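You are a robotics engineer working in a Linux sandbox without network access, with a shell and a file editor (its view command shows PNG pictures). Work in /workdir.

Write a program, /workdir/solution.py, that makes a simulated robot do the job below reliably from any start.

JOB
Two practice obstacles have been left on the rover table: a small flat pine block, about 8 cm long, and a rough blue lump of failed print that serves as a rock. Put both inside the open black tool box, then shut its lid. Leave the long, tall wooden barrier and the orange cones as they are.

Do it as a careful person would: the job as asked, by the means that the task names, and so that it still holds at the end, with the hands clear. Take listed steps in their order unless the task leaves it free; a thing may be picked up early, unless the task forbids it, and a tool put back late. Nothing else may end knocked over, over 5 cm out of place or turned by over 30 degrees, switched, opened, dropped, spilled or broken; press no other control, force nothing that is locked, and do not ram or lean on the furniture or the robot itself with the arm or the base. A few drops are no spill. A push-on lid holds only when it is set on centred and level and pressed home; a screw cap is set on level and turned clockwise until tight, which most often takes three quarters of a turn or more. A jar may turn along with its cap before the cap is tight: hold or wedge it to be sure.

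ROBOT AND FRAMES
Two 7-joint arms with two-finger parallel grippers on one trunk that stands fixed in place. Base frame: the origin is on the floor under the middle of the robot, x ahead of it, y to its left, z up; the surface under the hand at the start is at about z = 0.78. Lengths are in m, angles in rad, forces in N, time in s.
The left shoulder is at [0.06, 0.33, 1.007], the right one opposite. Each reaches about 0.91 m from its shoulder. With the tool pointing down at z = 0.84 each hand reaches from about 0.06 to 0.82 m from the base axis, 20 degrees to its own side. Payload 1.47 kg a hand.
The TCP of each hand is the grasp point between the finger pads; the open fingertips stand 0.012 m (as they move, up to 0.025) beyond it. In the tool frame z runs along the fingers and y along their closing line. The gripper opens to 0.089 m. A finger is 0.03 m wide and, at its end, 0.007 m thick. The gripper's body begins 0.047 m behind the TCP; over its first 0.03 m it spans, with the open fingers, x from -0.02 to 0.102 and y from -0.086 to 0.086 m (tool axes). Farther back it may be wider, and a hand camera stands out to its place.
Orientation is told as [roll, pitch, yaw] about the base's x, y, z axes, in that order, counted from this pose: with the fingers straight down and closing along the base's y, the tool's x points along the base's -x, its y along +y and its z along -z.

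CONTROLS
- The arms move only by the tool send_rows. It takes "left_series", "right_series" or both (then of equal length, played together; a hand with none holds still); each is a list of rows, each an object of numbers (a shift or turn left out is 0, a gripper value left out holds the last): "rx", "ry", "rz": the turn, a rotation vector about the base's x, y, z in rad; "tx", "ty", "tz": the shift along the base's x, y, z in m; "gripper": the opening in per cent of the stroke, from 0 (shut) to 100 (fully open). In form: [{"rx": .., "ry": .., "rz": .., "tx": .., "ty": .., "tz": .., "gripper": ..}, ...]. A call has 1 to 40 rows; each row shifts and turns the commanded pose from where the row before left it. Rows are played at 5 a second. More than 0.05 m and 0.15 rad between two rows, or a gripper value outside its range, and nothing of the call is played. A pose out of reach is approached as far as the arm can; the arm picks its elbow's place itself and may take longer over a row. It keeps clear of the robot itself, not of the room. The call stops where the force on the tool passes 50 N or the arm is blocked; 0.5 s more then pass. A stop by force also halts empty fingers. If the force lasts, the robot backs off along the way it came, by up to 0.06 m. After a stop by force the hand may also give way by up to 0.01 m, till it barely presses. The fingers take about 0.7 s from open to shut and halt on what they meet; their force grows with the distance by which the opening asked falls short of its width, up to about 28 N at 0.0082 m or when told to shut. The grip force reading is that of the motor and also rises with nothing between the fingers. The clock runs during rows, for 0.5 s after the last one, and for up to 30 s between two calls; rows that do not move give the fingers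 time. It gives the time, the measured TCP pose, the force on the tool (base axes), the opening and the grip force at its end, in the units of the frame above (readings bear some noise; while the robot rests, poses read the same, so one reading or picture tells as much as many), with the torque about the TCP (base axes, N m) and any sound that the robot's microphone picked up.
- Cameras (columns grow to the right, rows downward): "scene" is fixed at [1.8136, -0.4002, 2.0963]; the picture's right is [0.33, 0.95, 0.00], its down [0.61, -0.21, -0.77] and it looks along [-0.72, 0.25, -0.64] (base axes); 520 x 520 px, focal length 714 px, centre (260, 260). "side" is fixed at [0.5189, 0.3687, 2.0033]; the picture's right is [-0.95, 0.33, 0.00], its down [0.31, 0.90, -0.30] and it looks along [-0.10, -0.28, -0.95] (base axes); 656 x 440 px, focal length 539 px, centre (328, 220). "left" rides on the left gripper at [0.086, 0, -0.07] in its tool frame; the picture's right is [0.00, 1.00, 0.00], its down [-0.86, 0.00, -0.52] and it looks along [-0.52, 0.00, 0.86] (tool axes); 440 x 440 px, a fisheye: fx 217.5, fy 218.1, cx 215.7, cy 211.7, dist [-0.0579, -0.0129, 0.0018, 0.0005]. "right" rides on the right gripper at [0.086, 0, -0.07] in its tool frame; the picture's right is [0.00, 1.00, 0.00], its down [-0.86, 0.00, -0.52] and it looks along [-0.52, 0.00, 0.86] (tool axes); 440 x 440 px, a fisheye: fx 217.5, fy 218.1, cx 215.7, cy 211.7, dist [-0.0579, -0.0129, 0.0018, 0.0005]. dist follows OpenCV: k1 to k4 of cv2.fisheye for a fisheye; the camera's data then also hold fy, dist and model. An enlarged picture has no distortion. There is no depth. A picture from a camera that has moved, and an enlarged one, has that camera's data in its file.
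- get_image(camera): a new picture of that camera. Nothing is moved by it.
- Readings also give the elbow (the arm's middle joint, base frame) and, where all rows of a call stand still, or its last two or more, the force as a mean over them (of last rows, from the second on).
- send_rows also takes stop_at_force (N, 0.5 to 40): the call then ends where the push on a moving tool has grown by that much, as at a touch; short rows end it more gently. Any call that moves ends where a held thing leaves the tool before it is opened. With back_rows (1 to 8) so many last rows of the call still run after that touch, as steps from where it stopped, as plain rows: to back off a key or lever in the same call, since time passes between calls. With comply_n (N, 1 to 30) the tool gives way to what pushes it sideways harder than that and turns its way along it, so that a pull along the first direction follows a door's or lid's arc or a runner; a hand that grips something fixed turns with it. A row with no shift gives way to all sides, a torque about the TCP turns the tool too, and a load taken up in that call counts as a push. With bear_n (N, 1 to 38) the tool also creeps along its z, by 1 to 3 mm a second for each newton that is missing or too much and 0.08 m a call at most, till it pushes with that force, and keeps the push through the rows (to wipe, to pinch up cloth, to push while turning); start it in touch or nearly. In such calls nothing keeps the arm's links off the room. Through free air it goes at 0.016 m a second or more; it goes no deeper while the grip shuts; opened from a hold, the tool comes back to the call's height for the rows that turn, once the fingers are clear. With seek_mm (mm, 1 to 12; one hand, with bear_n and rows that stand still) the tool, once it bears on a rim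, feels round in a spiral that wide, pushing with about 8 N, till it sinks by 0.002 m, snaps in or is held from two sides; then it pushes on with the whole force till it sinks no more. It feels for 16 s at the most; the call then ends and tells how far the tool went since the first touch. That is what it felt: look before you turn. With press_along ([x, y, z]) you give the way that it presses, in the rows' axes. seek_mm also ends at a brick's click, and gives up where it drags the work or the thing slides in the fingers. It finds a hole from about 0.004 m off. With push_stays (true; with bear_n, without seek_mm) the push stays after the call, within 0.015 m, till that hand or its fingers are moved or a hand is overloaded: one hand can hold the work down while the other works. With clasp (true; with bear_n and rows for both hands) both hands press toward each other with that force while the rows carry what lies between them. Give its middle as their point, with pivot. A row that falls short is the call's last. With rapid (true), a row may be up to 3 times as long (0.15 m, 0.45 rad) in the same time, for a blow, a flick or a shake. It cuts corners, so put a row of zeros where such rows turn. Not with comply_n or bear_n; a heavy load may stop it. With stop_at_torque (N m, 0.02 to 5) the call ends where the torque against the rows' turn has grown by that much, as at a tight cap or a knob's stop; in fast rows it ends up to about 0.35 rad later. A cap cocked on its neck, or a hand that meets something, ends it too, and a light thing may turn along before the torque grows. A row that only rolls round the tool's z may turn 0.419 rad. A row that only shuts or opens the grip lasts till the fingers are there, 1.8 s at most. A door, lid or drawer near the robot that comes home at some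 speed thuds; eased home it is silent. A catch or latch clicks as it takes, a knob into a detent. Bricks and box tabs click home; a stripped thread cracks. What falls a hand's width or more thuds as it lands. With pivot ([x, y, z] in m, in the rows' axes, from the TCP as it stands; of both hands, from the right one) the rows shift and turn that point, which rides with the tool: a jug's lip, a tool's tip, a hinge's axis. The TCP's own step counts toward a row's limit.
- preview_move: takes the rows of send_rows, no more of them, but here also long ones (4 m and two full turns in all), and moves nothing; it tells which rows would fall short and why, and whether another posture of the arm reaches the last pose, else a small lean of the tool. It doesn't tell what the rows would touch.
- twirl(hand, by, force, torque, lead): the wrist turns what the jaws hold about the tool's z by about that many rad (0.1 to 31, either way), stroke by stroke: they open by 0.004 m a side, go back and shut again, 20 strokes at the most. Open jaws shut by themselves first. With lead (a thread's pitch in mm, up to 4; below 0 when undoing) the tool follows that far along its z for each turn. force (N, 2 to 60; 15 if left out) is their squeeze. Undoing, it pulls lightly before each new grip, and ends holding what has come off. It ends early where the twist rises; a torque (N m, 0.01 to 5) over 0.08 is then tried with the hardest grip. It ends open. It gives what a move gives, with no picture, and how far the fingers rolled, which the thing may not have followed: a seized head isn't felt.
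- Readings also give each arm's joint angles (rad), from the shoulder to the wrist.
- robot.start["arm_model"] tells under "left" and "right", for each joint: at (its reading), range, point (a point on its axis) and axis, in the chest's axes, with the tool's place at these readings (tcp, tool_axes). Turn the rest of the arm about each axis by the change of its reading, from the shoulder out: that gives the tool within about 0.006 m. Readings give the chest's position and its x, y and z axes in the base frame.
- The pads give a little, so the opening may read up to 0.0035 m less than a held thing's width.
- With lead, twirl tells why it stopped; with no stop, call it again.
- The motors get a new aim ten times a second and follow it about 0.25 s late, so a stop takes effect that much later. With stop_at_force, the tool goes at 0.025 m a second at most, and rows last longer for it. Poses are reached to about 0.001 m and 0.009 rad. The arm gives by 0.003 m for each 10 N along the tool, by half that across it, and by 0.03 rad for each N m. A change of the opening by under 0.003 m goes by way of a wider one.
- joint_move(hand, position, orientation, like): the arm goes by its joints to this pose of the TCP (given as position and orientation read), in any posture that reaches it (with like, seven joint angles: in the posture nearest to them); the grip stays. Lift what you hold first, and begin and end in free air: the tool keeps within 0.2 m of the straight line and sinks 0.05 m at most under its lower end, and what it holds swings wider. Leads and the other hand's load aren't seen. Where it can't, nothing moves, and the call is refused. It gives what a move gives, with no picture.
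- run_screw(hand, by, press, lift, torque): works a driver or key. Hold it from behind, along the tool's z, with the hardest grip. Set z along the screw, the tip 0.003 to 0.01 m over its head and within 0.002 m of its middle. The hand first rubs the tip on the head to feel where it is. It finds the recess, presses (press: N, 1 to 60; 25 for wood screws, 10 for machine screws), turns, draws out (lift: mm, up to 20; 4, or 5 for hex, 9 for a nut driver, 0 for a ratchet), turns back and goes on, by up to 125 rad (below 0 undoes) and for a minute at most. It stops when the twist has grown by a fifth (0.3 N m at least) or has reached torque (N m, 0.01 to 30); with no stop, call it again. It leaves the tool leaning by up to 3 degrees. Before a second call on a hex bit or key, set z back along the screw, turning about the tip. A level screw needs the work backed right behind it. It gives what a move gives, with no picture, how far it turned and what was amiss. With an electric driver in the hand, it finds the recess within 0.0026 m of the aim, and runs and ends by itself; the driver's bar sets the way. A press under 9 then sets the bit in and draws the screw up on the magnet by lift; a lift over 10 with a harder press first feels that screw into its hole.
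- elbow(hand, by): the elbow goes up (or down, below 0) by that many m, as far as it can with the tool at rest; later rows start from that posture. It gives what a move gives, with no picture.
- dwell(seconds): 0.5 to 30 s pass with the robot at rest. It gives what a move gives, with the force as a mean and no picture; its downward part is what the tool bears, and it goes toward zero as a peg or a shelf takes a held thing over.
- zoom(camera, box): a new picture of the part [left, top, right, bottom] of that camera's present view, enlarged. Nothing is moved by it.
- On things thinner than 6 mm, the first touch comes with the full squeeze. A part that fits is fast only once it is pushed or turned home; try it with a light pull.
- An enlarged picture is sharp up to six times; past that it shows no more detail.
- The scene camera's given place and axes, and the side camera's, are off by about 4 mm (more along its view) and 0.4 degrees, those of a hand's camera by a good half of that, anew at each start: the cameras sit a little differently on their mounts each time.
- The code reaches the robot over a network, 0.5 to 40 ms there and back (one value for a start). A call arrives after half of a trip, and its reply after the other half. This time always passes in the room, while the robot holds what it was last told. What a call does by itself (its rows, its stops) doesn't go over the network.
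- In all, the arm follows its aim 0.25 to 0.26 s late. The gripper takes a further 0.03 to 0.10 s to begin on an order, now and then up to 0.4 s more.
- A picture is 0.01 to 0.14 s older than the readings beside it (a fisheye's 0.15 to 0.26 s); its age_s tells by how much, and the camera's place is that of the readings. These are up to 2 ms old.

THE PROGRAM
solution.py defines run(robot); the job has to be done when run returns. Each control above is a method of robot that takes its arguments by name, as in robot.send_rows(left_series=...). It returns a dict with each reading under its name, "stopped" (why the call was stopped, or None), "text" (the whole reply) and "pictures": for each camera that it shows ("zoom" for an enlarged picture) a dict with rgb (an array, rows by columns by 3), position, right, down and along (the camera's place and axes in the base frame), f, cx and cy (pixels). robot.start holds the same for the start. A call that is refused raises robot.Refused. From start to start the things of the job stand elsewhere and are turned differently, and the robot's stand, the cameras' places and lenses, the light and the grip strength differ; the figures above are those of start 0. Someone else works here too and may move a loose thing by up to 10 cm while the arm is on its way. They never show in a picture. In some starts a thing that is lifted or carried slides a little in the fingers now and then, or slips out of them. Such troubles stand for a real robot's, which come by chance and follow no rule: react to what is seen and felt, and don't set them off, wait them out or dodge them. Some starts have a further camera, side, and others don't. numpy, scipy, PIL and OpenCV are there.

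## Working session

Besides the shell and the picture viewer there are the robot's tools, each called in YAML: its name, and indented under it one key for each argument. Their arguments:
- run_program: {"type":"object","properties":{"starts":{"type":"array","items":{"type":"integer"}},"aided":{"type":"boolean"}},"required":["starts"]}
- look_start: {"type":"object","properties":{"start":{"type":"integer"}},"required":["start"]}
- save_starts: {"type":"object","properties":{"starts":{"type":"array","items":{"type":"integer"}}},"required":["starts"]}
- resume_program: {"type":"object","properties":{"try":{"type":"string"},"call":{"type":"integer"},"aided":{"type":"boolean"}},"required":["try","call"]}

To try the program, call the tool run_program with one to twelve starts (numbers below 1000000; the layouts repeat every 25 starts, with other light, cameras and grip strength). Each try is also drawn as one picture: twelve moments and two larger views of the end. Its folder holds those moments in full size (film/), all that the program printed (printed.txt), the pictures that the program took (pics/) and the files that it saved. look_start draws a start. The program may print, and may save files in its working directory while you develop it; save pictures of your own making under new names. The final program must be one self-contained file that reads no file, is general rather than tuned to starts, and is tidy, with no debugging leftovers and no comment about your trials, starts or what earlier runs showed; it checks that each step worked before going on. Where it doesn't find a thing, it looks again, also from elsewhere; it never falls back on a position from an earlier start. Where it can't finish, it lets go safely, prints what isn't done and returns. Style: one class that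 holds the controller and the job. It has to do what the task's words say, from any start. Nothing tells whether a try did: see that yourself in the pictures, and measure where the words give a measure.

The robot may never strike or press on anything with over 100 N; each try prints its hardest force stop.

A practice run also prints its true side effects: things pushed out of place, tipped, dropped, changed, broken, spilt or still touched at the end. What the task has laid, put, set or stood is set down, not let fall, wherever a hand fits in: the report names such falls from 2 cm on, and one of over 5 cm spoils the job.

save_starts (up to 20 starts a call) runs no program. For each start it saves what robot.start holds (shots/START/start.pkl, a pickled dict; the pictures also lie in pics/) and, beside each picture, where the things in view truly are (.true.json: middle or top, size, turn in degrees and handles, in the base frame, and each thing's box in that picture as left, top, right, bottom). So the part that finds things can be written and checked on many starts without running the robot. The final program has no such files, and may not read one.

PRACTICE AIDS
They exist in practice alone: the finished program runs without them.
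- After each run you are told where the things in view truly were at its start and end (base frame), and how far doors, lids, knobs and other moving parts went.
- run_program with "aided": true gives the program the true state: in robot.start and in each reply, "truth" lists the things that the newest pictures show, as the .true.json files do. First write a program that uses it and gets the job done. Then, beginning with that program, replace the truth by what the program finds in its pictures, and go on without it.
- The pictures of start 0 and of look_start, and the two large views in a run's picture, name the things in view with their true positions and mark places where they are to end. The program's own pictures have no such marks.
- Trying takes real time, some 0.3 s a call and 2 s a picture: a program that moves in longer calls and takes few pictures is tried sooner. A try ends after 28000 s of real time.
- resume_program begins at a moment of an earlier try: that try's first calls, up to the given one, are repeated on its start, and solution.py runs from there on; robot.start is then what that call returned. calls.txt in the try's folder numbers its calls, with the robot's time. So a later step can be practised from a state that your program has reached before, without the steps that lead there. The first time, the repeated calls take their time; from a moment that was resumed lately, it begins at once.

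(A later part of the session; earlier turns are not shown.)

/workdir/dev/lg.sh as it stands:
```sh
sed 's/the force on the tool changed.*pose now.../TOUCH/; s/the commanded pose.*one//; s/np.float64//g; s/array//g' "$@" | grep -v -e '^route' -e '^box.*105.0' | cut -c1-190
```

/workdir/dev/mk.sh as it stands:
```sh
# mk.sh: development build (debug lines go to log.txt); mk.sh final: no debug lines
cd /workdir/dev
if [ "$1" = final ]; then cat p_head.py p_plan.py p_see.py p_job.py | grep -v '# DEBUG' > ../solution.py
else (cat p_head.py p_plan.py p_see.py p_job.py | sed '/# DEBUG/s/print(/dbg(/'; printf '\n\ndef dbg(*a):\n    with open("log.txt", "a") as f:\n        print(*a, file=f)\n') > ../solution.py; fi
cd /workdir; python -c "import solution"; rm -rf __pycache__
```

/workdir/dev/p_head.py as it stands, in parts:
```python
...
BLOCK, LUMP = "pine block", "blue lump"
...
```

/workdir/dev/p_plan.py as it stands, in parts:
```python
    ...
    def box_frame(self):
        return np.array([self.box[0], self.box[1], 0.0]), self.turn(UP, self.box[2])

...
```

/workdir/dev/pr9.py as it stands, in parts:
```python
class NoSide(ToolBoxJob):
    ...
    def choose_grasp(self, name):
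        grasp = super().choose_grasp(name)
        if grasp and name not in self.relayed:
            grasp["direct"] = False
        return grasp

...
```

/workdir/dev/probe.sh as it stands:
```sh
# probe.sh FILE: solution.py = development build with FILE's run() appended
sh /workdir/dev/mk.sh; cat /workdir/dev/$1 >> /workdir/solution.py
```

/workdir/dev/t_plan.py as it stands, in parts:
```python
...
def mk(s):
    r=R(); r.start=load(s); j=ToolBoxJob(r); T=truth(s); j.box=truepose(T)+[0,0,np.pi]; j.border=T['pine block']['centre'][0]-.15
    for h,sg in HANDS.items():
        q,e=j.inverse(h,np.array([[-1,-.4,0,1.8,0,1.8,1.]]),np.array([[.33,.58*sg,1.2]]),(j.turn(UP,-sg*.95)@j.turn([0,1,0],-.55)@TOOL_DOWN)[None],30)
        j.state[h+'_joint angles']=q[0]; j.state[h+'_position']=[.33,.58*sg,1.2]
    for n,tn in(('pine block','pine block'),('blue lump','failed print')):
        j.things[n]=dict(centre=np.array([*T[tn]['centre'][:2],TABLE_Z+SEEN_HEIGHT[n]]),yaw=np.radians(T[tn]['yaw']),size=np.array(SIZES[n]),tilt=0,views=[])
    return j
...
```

run_program:
  starts: [11,2,12,14]
  aided: true

```text
start 11: the program ran to its end; ended at 424 s after 263 calls; force stops 0; side effects: none; picture: runs/025_start11/film.png
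truly, at the start (base frame, m): pine block middle [0.39, -0.15, 0.789], turned 180.0 degrees; tool box top [0.659, 0.23, 0.784], turned 22.0 degrees; failed print middle [0.367, 0.274, 0.792], turned 106.0 degrees; tool box lid middle [0.594, 0.392, 0.997], turned to 105.0 degrees (shut 0.0, open 105.0)
truly, at the end (base frame, m): pine block middle [0.637, 0.234, 0.793], turned -123.0 degrees; tool box top [0.659, 0.229, 0.784], turned 22.0 degrees; failed print middle [0.73, 0.263, 0.796], turned -7.0 degrees; tool box lid middle [0.659, 0.228, 0.947], turned to -0.0 degrees (shut 0.0, open 105.0); marker cone middle [0.42, -0.65, 0.824], turned -95.0 degrees; rover power switch middle [0.392, 0.804, 0.836], turned to -12.0 degrees (shut -12.0, open 12.0); rover go button middle [0.45, 0.795, 0.838], slid to -0.0 (shut 0.0, open 0.003)
truly, parts that move: tool box lid turns from 0 (shut) to 105 (open) degrees: 105 at the start, 0 to 105 on the way, -0 at the end; rover power switch turns from -12 (shut) to 12 (open) degrees: -12 at the start, -12 to -12 on the way, -12 at the end; rover go button slides from 0 (shut) to 3 (open) mm: -0 at the start, -0 to -0 on the way, -0 at the end; rover right wheel turns from 0 (shut) to 360 (open) degrees: 0 at the start, 0 to 0 on the way, 0 at the end; rover left wheel turns from 0 (shut) to 360 (open) degrees: 0 at the start, 0 to 0 on the way, 0 at the end; rover mode dial turns from 0 (shut) to 60 (open) degrees: 0 at the start, 0 to 0 on the way, 0 at the end
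['scene', 'right', 'left']
SET pine block left True [ 0.417 -0.172  0.789]
SET pine block left True [0.637 0.23  0.789]
SET blue lump left True [ 0.363 -0.208  0.783]
SET blue lump left True [0.733 0.265 0.783]
Done: both things are in the tool box and its lid is shut.

start 2: the program ran to its end; ended at 411 s after 251 calls; force stops 0; side effects: none; picture: runs/025_start2/film.png
truly, at the start (base frame, m): pine block middle [0.39, -0.15, 0.789], turned 180.0 degrees; tool box top [0.666, 0.186, 0.784], turned 112.0 degrees; failed print middle [0.28, 0.247, 0.792], turned 156.0 degrees; tool box lid middle [0.504, 0.121, 0.997], turned to 105.0 degrees (shut 0.0, open 105.0)
truly, at the end (base frame, m): pine block middle [0.645, 0.249, 0.793], turned 144.0 degrees; tool box top [0.666, 0.184, 0.784], turned 112.0 degrees; failed print middle [0.679, 0.169, 0.796], turned 68.0 degrees; tool box lid middle [0.667, 0.184, 0.947], turned to -0.0 degrees (shut 0.0, open 105.0); marker cone middle [0.42, -0.65, 0.824], turned -95.0 degrees; rover power switch middle [0.392, 0.804, 0.836], turned to -12.0 degrees (shut -12.0, open 12.0); rover go button middle [0.45, 0.795, 0.838], slid to -0.0 (shut 0.0, open 0.003)
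truly, parts that move: tool box lid turns from 0 (shut) to 105 (open) degrees: 105 at the start, -0 to 105 on the way, -0 at the end; rover power switch turns from -12 (shut) to 12 (open) degrees: -12 at the start, -12 to -12 on the way, -12 at the end; rover go button slides from 0 (shut) to 3 (open) mm: -0 at the start, -0 to -0 on the way, -0 at the end; rover left wheel turns from 0 (shut) to 360 (open) degrees: 0 at the start, 0 to 0 on the way, 0 at the end; rover right wheel turns from 0 (shut) to 360 (open) degrees: 0 at the start, 0 to 0 on the way, 0 at the end; rover mode dial turns from 0 (shut) to 60 (open) degrees: 0 at the start, 0 to 0 on the way, 0 at the end
['scene', 'right', 'left']
SET pine block left True [ 0.361 -0.199  0.789]
SET pine block left True [0.639 0.255 0.789]
SET blue lump left True [ 0.397 -0.183  0.783]
SET blue lump left True [0.68  0.172 0.783]
Done: both things are in the tool box and its lid is shut.

start 12: the program ran to its end; ended at 373 s after 241 calls; force stops 0; side effects: none; picture: runs/025_start12/film.png
truly, at the start (base frame, m): pine block middle [0.39, -0.25, 0.789], turned 180.0 degrees; tool box top [0.761, -0.127, 0.784], turned -171.0 degrees; failed print middle [0.473, 0.311, 0.792], turned -168.0 degrees; tool box lid middle [0.788, -0.3, 0.997], turned to 105.0 degrees (shut 0.0, open 105.0)
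truly, at the end (base frame, m): pine block middle [0.673, -0.133, 0.793], turned -137.0 degrees; tool box top [0.762, -0.132, 0.784], turned -171.0 degrees; failed print middle [0.756, -0.142, 0.796], turned -23.0 degrees; tool box lid middle [0.762, -0.131, 0.947], turned to -0.0 degrees (shut 0.0, open 105.0); rover power switch middle [0.392, 0.704, 0.836], turned to -12.0 degrees (shut -12.0, open 12.0); rover go button middle [0.45, 0.695, 0.838], slid to -0.0 (shut 0.0, open 0.003); rover right wheel middle [0.357, 0.71, 0.812], turned to 0.0 degrees (shut 0.0, open 360.0); rover mode dial middle [0.425, 0.785, 0.844], turned to 0.0 degrees (shut 0.0, open 60.0); rover middle [0.425, 0.739, 0.807], turned 0.0 degrees; marker cone middle [0.42, -0.75, 0.824], turned -95.0 degrees; rover left wheel middle [0.493, 0.71, 0.812], turned to 0.0 degrees (shut 0.0, open 360.0)
truly, parts that move: tool box lid turns from 0 (shut) to 105 (open) degrees: 105 at the start, -0 to 105 on the way, -0 at the end; rover power switch turns from -12 (shut) to 12 (open) degrees: -12 at the start, -12 to -12 on the way, -12 at the end; rover go button slides from 0 (shut) to 3 (open) mm: -0 at the start, -0 to -0 on the way, -0 at the end; rover right wheel turns from 0 (shut) to 360 (open) degrees: 0 at the start, 0 to 0 on the way, 0 at the end; rover mode dial turns from 0 (shut) to 60 (open) degrees: 0 at the start, 0 to 0 on the way, 0 at the end; rover left wheel turns from 0 (shut) to 360 (open) degrees: 0 at the start, 0 to 0 on the way, 0 at the end
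['scene', 'right', 'left']
SET pine block right True [0.342 0.215 0.789]
SET pine block right True [ 0.669 -0.128  0.789]
SET blue lump right True [0.365 0.191 0.783]
SET blue lump right True [ 0.756 -0.136  0.783]
Done: both things are in the tool box and its lid is shut.

start 14: the program ran to its end; ended at 700 s after 351 calls; force stops 0; side effects: none; picture: runs/025_start14/film.png
truly, at the start (base frame, m): pine block middle [0.34, -0.25, 0.789], turned 180.0 degrees; tool box top [0.781, -0.021, 0.784], turned 70.0 degrees; failed print middle [0.479, 0.237, 0.792], turned 28.0 degrees; tool box lid middle [0.617, 0.038, 0.997], turned to 105.0 degrees (shut 0.0, open 105.0)
truly, at the end (base frame, m): pine block middle [0.745, -0.11, 0.793], turned -76.0 degrees; tool box top [0.78, -0.025, 0.784], turned 70.0 degrees; failed print middle [0.712, -0.164, 0.796], turned 148.0 degrees; tool box lid middle [0.781, -0.025, 0.947], turned to -0.0 degrees (shut 0.0, open 105.0); rover power switch middle [0.342, 0.704, 0.836], turned to -12.0 degrees (shut -12.0, open 12.0); rover go button middle [0.4, 0.695, 0.838], slid to -0.0 (shut 0.0, open 0.003); rover right wheel middle [0.307, 0.71, 0.812], turned to 0.0 degrees (shut 0.0, open 360.0); rover mode dial middle [0.375, 0.785, 0.844], turned to 0.0 degrees (shut 0.0, open 60.0); rover middle [0.375, 0.739, 0.807], turned 0.0 degrees; rover left wheel middle [0.443, 0.71, 0.812], turned to 0.0 degrees (shut 0.0, open 360.0); marker cone middle [0.37, -0.75, 0.824], turned -95.0 degrees
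truly, parts that move: tool box lid turns from 0 (shut) to 105 (open) degrees: 105 at the start, -0 to 105 on the way, -0 at the end; rover go button slides from 0 (shut) to 3 (open) mm: -0 at the start, -0 to -0 on the way, -0 at the end; rover power switch turns from -12 (shut) to 12 (open) degrees: -12 at the start, -12 to -12 on the way, -12 at the end; rover right wheel turns from 0 (shut) to 360 (open) degrees: 0 at the start, 0 to 0 on the way, 0 at the end; rover mode dial turns from 0 (shut) to 60 (open) degrees: 0 at the start, 0 to 0 on the way, 0 at the end; rover left wheel turns from 0 (shut) to 360 (open) degrees: 0 at the start, 0 to 0 on the way, 0 at the end
['scene', 'right', 'left']
SET pine block right True [0.316 0.23  0.789]
SET pine block right True [ 0.747 -0.109  0.789]
SET blue lump right True [0.351 0.24  0.783]
SET blue lump right True [ 0.721 -0.148  0.783]
Done: both things are in the tool box and its lid is shut.
```

```bash
cd /workdir/runs; sh ../dev/lg.sh 025_start14/log.txt | grep -e '^close' -e adjust -e '^lifted' -e '^   ->' -e '^set' -e '^at ' -e '^  off' | cut -c1-120; cd ../dev; cat t_drop.py | head -30
```

```text
close pine block [([0.338, -0.2485], 0, [0.082, 0.053])]
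   -> [ 0.338  -0.2485]
  adjust 0.002 room 0.0259 0.0412 miss [0.]
close pine block [([0.3355, -0.249], 0, [0.082, 0.056])]
   -> [ 0.3355 -0.249 ]
  adjust 0.0025 room 0.0259 0.0437 miss [0.]
at grasp [ 0.0004  0.0019 -0.0008]
lifted 57.3 0.05 [-0.1, -0.8, -0.7]
set ((0.044), ([ 0.32,  0.23, -2.26,  0.  ,  0.  ,  0.01,  0.01]))
  adjust 0.0 room 0.0435 0.0435 miss [0.]
at floor [-0.0007 -0.0003  0.0072] [-0.2, -0.9, 1.3] 0.05
close pine block [([0.3155, 0.2297], 50, [0.082, 0.055])]
   -> [0.3155 0.2297]
close pine block [([0.3156, 0.2301], 50, [0.083, 0.055])]
   -> [0.3156 0.2301]
  adjust 0.0004 room 0.0417 0.0417 miss [0.]
close pine block [([0.3146, 0.228], 50, [0.083, 0.056])]
   -> [0.3146 0.228 ]
  adjust 0.0021 room 0.0417 0.0417 miss [0.]
at grasp [ 0.0003 -0.0025 -0.0009]
lifted 126.6 0.0501 [0.1, 0.3, 0.2]
set ((0.019), ([ 0.1 ,  0.  ,  0.6 ,  0.04,  0.09, -0.03, -0.28]))
  adjust 0.0024 room 0.0193 0.0193 miss [0.]
at floor [-0.0028  0.002   0.0066] [0.1, 0.7, -0.5] 0.0501
close pine block [([0.7474, -0.1087], -76, [0.084, 0.056])]
   -> [ 0.7474 -0.1087]
close blue lump [([0.478, 0.2392], 29, [0.036, 0.031])]
   -> [0.478  0.2392]
  adjust 0.0026 room 0.0442 0.0442 miss [0.]
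close blue lump [([0.4768, 0.2377], 28, [0.038, 0.032])]
   -> [0.4768 0.2377]
  adjust 0.0015 room 0.0442 0.0442 miss [0.]
at grasp [-0.0006  0.0002 -0.001 ]
lifted 227.4 0.0 [0.6, -1.3, 0.2]
close blue lump [([0.4784, 0.2326], 30, [0.036, 0.03])]
   -> [0.4784 0.2326]
  adjust 0.0432 room 0.0438 0.0438 miss [0.2619]
close blue lump [([0.4775, 0.2339], 31, [0.037, 0.03])]
   -> [0.4775 0.2339]
  adjust 0.0013 room 0.0439 0.0439 miss [0.]
close blue lump [([0.4786, 0.2323], 30, [0.038, 0.033])]
   -> [0.4786 0.2323]
  adjust 0.0016 room 0.0439 0.0439 miss [0.]
at grasp [ 0.0004 -0.0008 -0.001 ]
lifted 323.1 0.036 [0.5, 0.1, -0.1]
set ((0.044), ([ 0.41,  0.24,  4.  ,  0.  , -0.  ,  0.  ,  0.  ]))
close blue lump [([0.417, 0.1675], 0, [0.037, 0.029])]
close blue lump [([0.4175, 0.1664], 0, [0.036, 0.03])]
   -> [0.4175 0.1664]
close blue lump [([0.4185, 0.1679], 0, [0.035, 0.03])]
   -> [0.4185 0.1679]
  adjust 0.0015 room 0.0435 0.0435 miss [0.]
close blue lump [([0.4165, 0.1679], 0, [0.04, 0.031])]
   -> [0.4168 0.1679]
  adjust 0.0017 room 0.0435 0.0435 miss [0.]
at grasp [0.0013 0.0014 0.0009]
lifted 448.0 0.0299 [0.0, 0.0, -0.1]
set ((0.043), ([ 0.35,  0.24,  2.74,  0.  , -0.  ,  0.  ,  0.  ]))
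  adjust 0.0 room 0.0435 0.0435 miss [0.]
at floor [0.0006 0.0006 0.003 ] [-0.7, 0.1, -0.4] 0.0296
close blue lump [([0.3509, 0.2406], -23, [0.038, 0.034])]
   -> [0.3506 0.24  ]
close blue lump [([0.3488, 0.2385], -22, [0.038, 0.033])]
   -> [0.3489 0.2388]
  adjust 0.0017 room 0.0435 0.0435 miss [0.]
close blue lump [([0.3503, 0.2381], -22, [0.038, 0.033])]
   -> [0.3504 0.2383]
  adjust 0.0015 room 0.0435 0.0435 miss [0.]
at grasp [ 0.0003  0.0002 -0.0007]
lifted 538.5 0.03 [0.0, -0.8, -0.7]
set ((0.007), ([ 0.12, -0.04, -0.79, -0.14, -0.07,  0.09, -0.15]))
close blue lump [([0.4681, -0.3063], 71, [0.037, 0.03])]
   -> [ 0.4681 -0.3063]
  adjust 0.0008 room 0.0431 0.0431 miss [0.]
close blue lump [([0.466, -0.3061], 72, [0.038, 0.033])]
   -> [ 0.466  -0.3061]
  adjust 0.0021 room 0.0431 0.0431 miss [0.]
at grasp [0.0004 0.0018 0.0003]
lifted 603.0 0.0361 [1.3, -0.2, 0.2]
set ((0.004), ([ 0.15, -0.02, -3.35,  0.06,  0.  ,  0.16, -0.06]))
  adjust 0.0008 room 0.0041 0.0041 miss [0.]
at floor [-0.0013 -0.0018  0.0094] [0.5, -0.9, 1.4] 0.034
close blue lump [([0.7206, -0.1485], -22, [0.038, 0.012])]
   -> [ 0.7206 -0.1485]
  adjust 0.0015 room 0.0283 0.0283 miss [0.]
at handle [-0.0014  0.0008 -0.0017] [0.6, -0.5, 0.0]
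# how often is a thing that lies near the box or the border graspable?
from t_plan import *
rng=np.random.default_rng(int(sys.argv[1]))
for k in range(int(sys.argv[2])):
    s=int(rng.integers(20)); j=mk(s); n=list(SIZES)[k%2]; th=j.things[n]; del j.things[list(SIZES)[1-k%2]]
    o,ax=j.box_frame()
    while True:
        c=np.r_[rng.uniform(j.border,.85),rng.uniform(-.45,.5),th['centre'][2]]; yaw=rng.uniform(0,np.pi)
        cs=c+np.array([[a,b,0] for a in(-.5,0,.5) for b in(-.5,0,.5)])*th['size']@j.turn(UP,yaw).T
        d=j.slab_distance(((cs-o)@ax)[:,:2],0,[.195,.098]).min(); e=cs[:,0].min()-j.border
        if d>0 and e>0 and min(d,e*2)<.1 and c[0]<j.box[0]+.05: break
    th.update(centre=c,yaw=yaw); t=time.time(); g=j.choose_grasp(n)
    print(s,n[:4],c[:2],'local',((c-o)@ax)[:2],'gap box %.0f border %.0f'%(d*1000,e*1000),g and (g['hand'],'D' if g['direct'] else 'R',f(g,slice(1,2)),float(g['width'])),round(time.time()-t),flush=True)
```

```bash
cd /workdir/dev; cat > t_moved.py <<'E'
from t_plan import *
rng=np.random.default_rng(int(sys.argv[1]))
for s in map(int,sys.argv[2:]):
  o=f'{s:2}'
  for n in (BLOCK,LUMP,LUMP):
    j=mk(s); th=j.things[n]; org,ax=j.box_frame(); c0=th['centre'].copy()
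    while True:
        a=rng.uniform(0,2*np.pi); c=c0+rng.uniform(.04,.1)*np.array([np.cos(a),np.sin(a),0]); m=.05 if n==BLOCK else .03
        if c[0]>j.border+m and (np.abs((c-org)@ax)[:2]>np.array([.2,.103])+m).any(): break
    th.update(centre=c,yaw=th['yaw']+rng.uniform(-.6,.6))
    g=j.choose_grasp(n)
    o+=f" | {n[:4]} b{c[0]-j.border:.2f} loc{((c-org)@ax)[:2]} "+('NONE' if not g else f"{g['hand'][0]}{'D' if g['direct'] else 'R'} {g['room']*1000:.0f}")
  print(o,flush=True)
E
export OMP_NUM_THREADS=1 OPENBLAS_NUM_THREADS=1; (timeout 560 python t_moved.py 1 0 1 2 3 4 5 6 7 8 9 > /tmp/a.txt 2>&1 & timeout 560 python t_moved.py 2 10 11 12 13 14 15 16 17 18 19 > /tmp/b.txt 2>&1; wait); cat /tmp/a.txt /tmp/b.txt
```

```text
 0 | pine b0.05 loc[-0.08 -0.48] lD 18 | blue b0.16 loc[-0.4  -0.06] lD 45 | blue b0.13 loc[-0.39 -0.1 ] lD 34
 1 | pine b0.23 loc[ 0.38 -0.01] rD 42 | blue b0.15 loc[ 0.13 -0.47] rD 44 | blue b0.15 loc[ 0.17 -0.42] rD 44
 2 | pine b0.17 loc[ 0.17 -0.35] lD 42 | blue b0.14 loc[-0.15 -0.25] lD 16 | blue b0.09 loc[-0.26 -0.26] lD 24
 3 | pine b0.21 loc[ 0.22 -0.33] rD 25 | blue b0.11 loc[-0.08 -0.46] rD 44 | blue b0.12 loc[-0.13 -0.46] rD 44
 4 | pine b0.09 loc[0.38 0.34] lD 33 | blue b0.23 loc[ 0.36 -0.33] lD 44 | blue b0.15 loc[ 0.42 -0.22] rD 44
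 5 | pine b0.18 loc[0.34 0.15] rD 33 | blue b0.14 loc[ 0.19 -0.4 ] rD 25 | blue b0.19 loc[ 0.16 -0.35] lD 44
 6 | pine b0.20 loc[0.4  0.22] rD 42 | blue b0.27 loc[ 0.26 -0.23] rD 25 | blue b0.23 loc[ 0.32 -0.18] rD 35
 7 | pine b0.09 loc[-0.3  -0.33] lD 38 | blue b0.11 loc[-0.49  0.25] rD 28 | blue b0.15 loc[-0.44  0.23] rD 44
 8 | pine b0.19 loc[ 0.27 -0.41] lD 36 | blue b0.03 loc[-0.46 -0.37] lD 9 | blue b0.05 loc[-0.34 -0.38] lD 20
 9 | pine b0.18 loc[-0.11 -0.34] lD 25 | blue b0.13 loc[-0.48 -0.1 ] lD 27 | blue b0.20 loc[-0.46 -0.01] lD 44
10 | pine b0.15 loc[-0.43  0.02] lD 42 | blue b0.17 loc[-0.17  0.45] lD 45 | blue b0.12 loc[-0.22  0.47] rD 45
11 | pine b0.11 loc[0.45 0.3 ] lD 42 | blue b0.05 loc[ 0.31 -0.21] rD 17 | blue b0.06 loc[ 0.34 -0.11] rD 25
12 | pine b0.11 loc[-0.42 -0.03] rD 43 | blue b0.14 loc[-0.31  0.49] rD 44 | blue b0.19 loc[-0.24  0.57] lD 44
13 | pine b0.13 loc[ 0.37 -0.27] rD 25 | blue b0.17 loc[-0.19 -0.43] rD 45 | blue b0.19 loc[-0.05 -0.36] rD 44
14 | pine b0.07 loc[ 0.4  -0.41] rD 28 | blue b0.20 loc[-0.15 -0.46] rD 44 | blue b0.32 loc[-0.1  -0.32] rD 25
15 | pine b0.11 loc[-0.42 -0.02] lD 42 | blue b0.08 loc[-0.26  0.39] rD 25 | blue b0.08 loc[-0.3   0.32] rD 25
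16 | pine b0.08 loc[-0.16 -0.49] lD 25 | blue b0.25 loc[-0.39  0.13] lD 44 | blue b0.20 loc[-0.39  0.03] lD 25
17 | pine b0.17 loc[0.18 0.4 ] lD 42 | blue b0.14 loc[ 0.37 -0.15] rD 45 | blue b0.29 loc[ 0.21 -0.16] lD 11
18 | pine b0.10 loc[0.41 0.17] lD 34 | blue b0.11 loc[ 0.26 -0.47] lD 26 | blue b0.16 loc[ 0.23 -0.4 ] rD 35
19 | pine b0.16 loc[-0.44 -0.14] lD 42 | blue b0.30 loc[-0.12  0.15] lD 13 | blue b0.31 loc[-0.1   0.17] lD 14
```

```bash
cd /workdir/dev; mkdir -p old/v19 && cp p_*.py old/v19/; sh mk.sh final; cd ..; wc -l solution.py; awk 'length>120{print FILENAME": "FNR": "length}' dev/p_*.py | wc -l; awk 'length>120{print FNR": "$0}' solution.py; python -m pyflakes solution.py 2>&1 | head; grep -n -i -e debug -e test -e probe -e 'open(' -e truth solution.py; python - <<'E'
import re
s=open('/workdir/solution.py').read()
names=re.findall(r'def (\w+)',s)+[n for l in re.findall(r'^([A-Z_, ]+) = ',s,re.M) for n in l.replace(' ','').split(',')]
print([n for n in names if len(re.findall(r'\b'+n+r'\b',s))<2])
E
```

```text
1145 solution.py
32
288:         room = np.minimum(room, np.linalg.norm(centres[..., :2], axis=-1) - np.where(centres[..., 2] > 1.45, 0.12, 0.05))
290:         room = np.minimum(room, np.where(links >= 4, self.rod_distance(centres, shoulder - 0.3 * UP, shoulder) - 0.11, 1))
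302:         seeds = self.rng.uniform([-0.9, -0.2, -1.3, 0.7, -1.3, 0.6, -2.6], [0.9, 1.2, 1.3, 2.2, 1.3, 2.3, 2.6], (len(params), 7))
319:             params = np.clip(params + spread * (high - low) * self.rng.normal(size=params.shape) * self.rng.random((len(params), 1)), low, high)
387:         hand, pitch = grasp["hand"], self.release_pitch(name, grasp["params"]) if grasp["turning"] else grasp["params"][1]
392:             tools = axes @ self.turn(UP, yaw) @ self.turn([1, 0, 0], roll) @ self.turn([0, 1, 0], pitch + tilt) @ TOOL_DOWN
394:             return self.over(spots, FLOOR_Z if in_box else TABLE_Z, tools, grasp["width"], params[:, 5:] @ axes[:2, :2].T)
421:             tips = np.outer(along, [1, 0, 0]) + [0, HANDLE[1], LID_TOP + 0.006] + np.outer(0.015 * np.abs(np.sin(lean)), UP)
700:             found = [self.outline_edges(view, state, shift, reach) for view, shift in zip(views, state[4:].reshape(-1, 2))]
704:                 return np.concatenate([((self.project(view, weights @ corners) + shift * view["f"] - edges) * normals).sum(1)
705:                                        for view, shift, (weights, edges, normals, _) in zip(views, values[4:].reshape(-1, 2), found)])
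746:         mask = cv2.morphologyEx(cv2.morphologyEx(mask, cv2.MORPH_CLOSE, np.ones((3, 3))), cv2.MORPH_OPEN, np.ones((3, 3)))
768:         groups = [[other for other in found if np.linalg.norm(other["centre"] - entry["centre"]) < 0.04] for entry in found]
775:         self.things[name] = {"centre": best["centre"], "yaw": best["yaw"], "size": np.array(SIZES[name]), "tilt": 0, "views": []}
788:             points = centre + self.grid((-0.045, 0.046), (-0.045, 0.046), 0, 0.0025) @ [across, np.cross(ahead, across), ahead]
797:                 aim, ways = inward @ (middles - view["position"])[..., None].astype(np.float32), inward @ directions + 1e-9
859:             centre = centre + axes @ (np.sign((view["position"] - centre) @ axes) * np.maximum(extent - size[:2] - 0.003, 0) / 2)
891:             rows += [dict(zip(("tx", "ty", "tz", "rx", "ry", "rz"), map(float, np.append(shift, twist) / count)))] * count
932:         if np.linalg.norm(self.pose(hand)[0] - self.forward(hand, rest[None])[0][0]) > 0.01 and not self.travel(hand, rest):
949:                                         "tz": max(1.22 - self.pose(hand)[0][2], 0) / 8}] * 8 for hand, side in HANDS.items()}
1044:             self.things[name].update(centre=place + tool @ load[:, :3].mean(0), yaw=np.arctan2(along[1], along[0]), views=[])
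python3.13: No module named pyflakes
329:        """Shift a stroke to the latest measurements; False if it has to be planned anew instead."""
825:        """Judge from the latest close views whether the lump lies tipped, and if so, note how.
['__init__']
```

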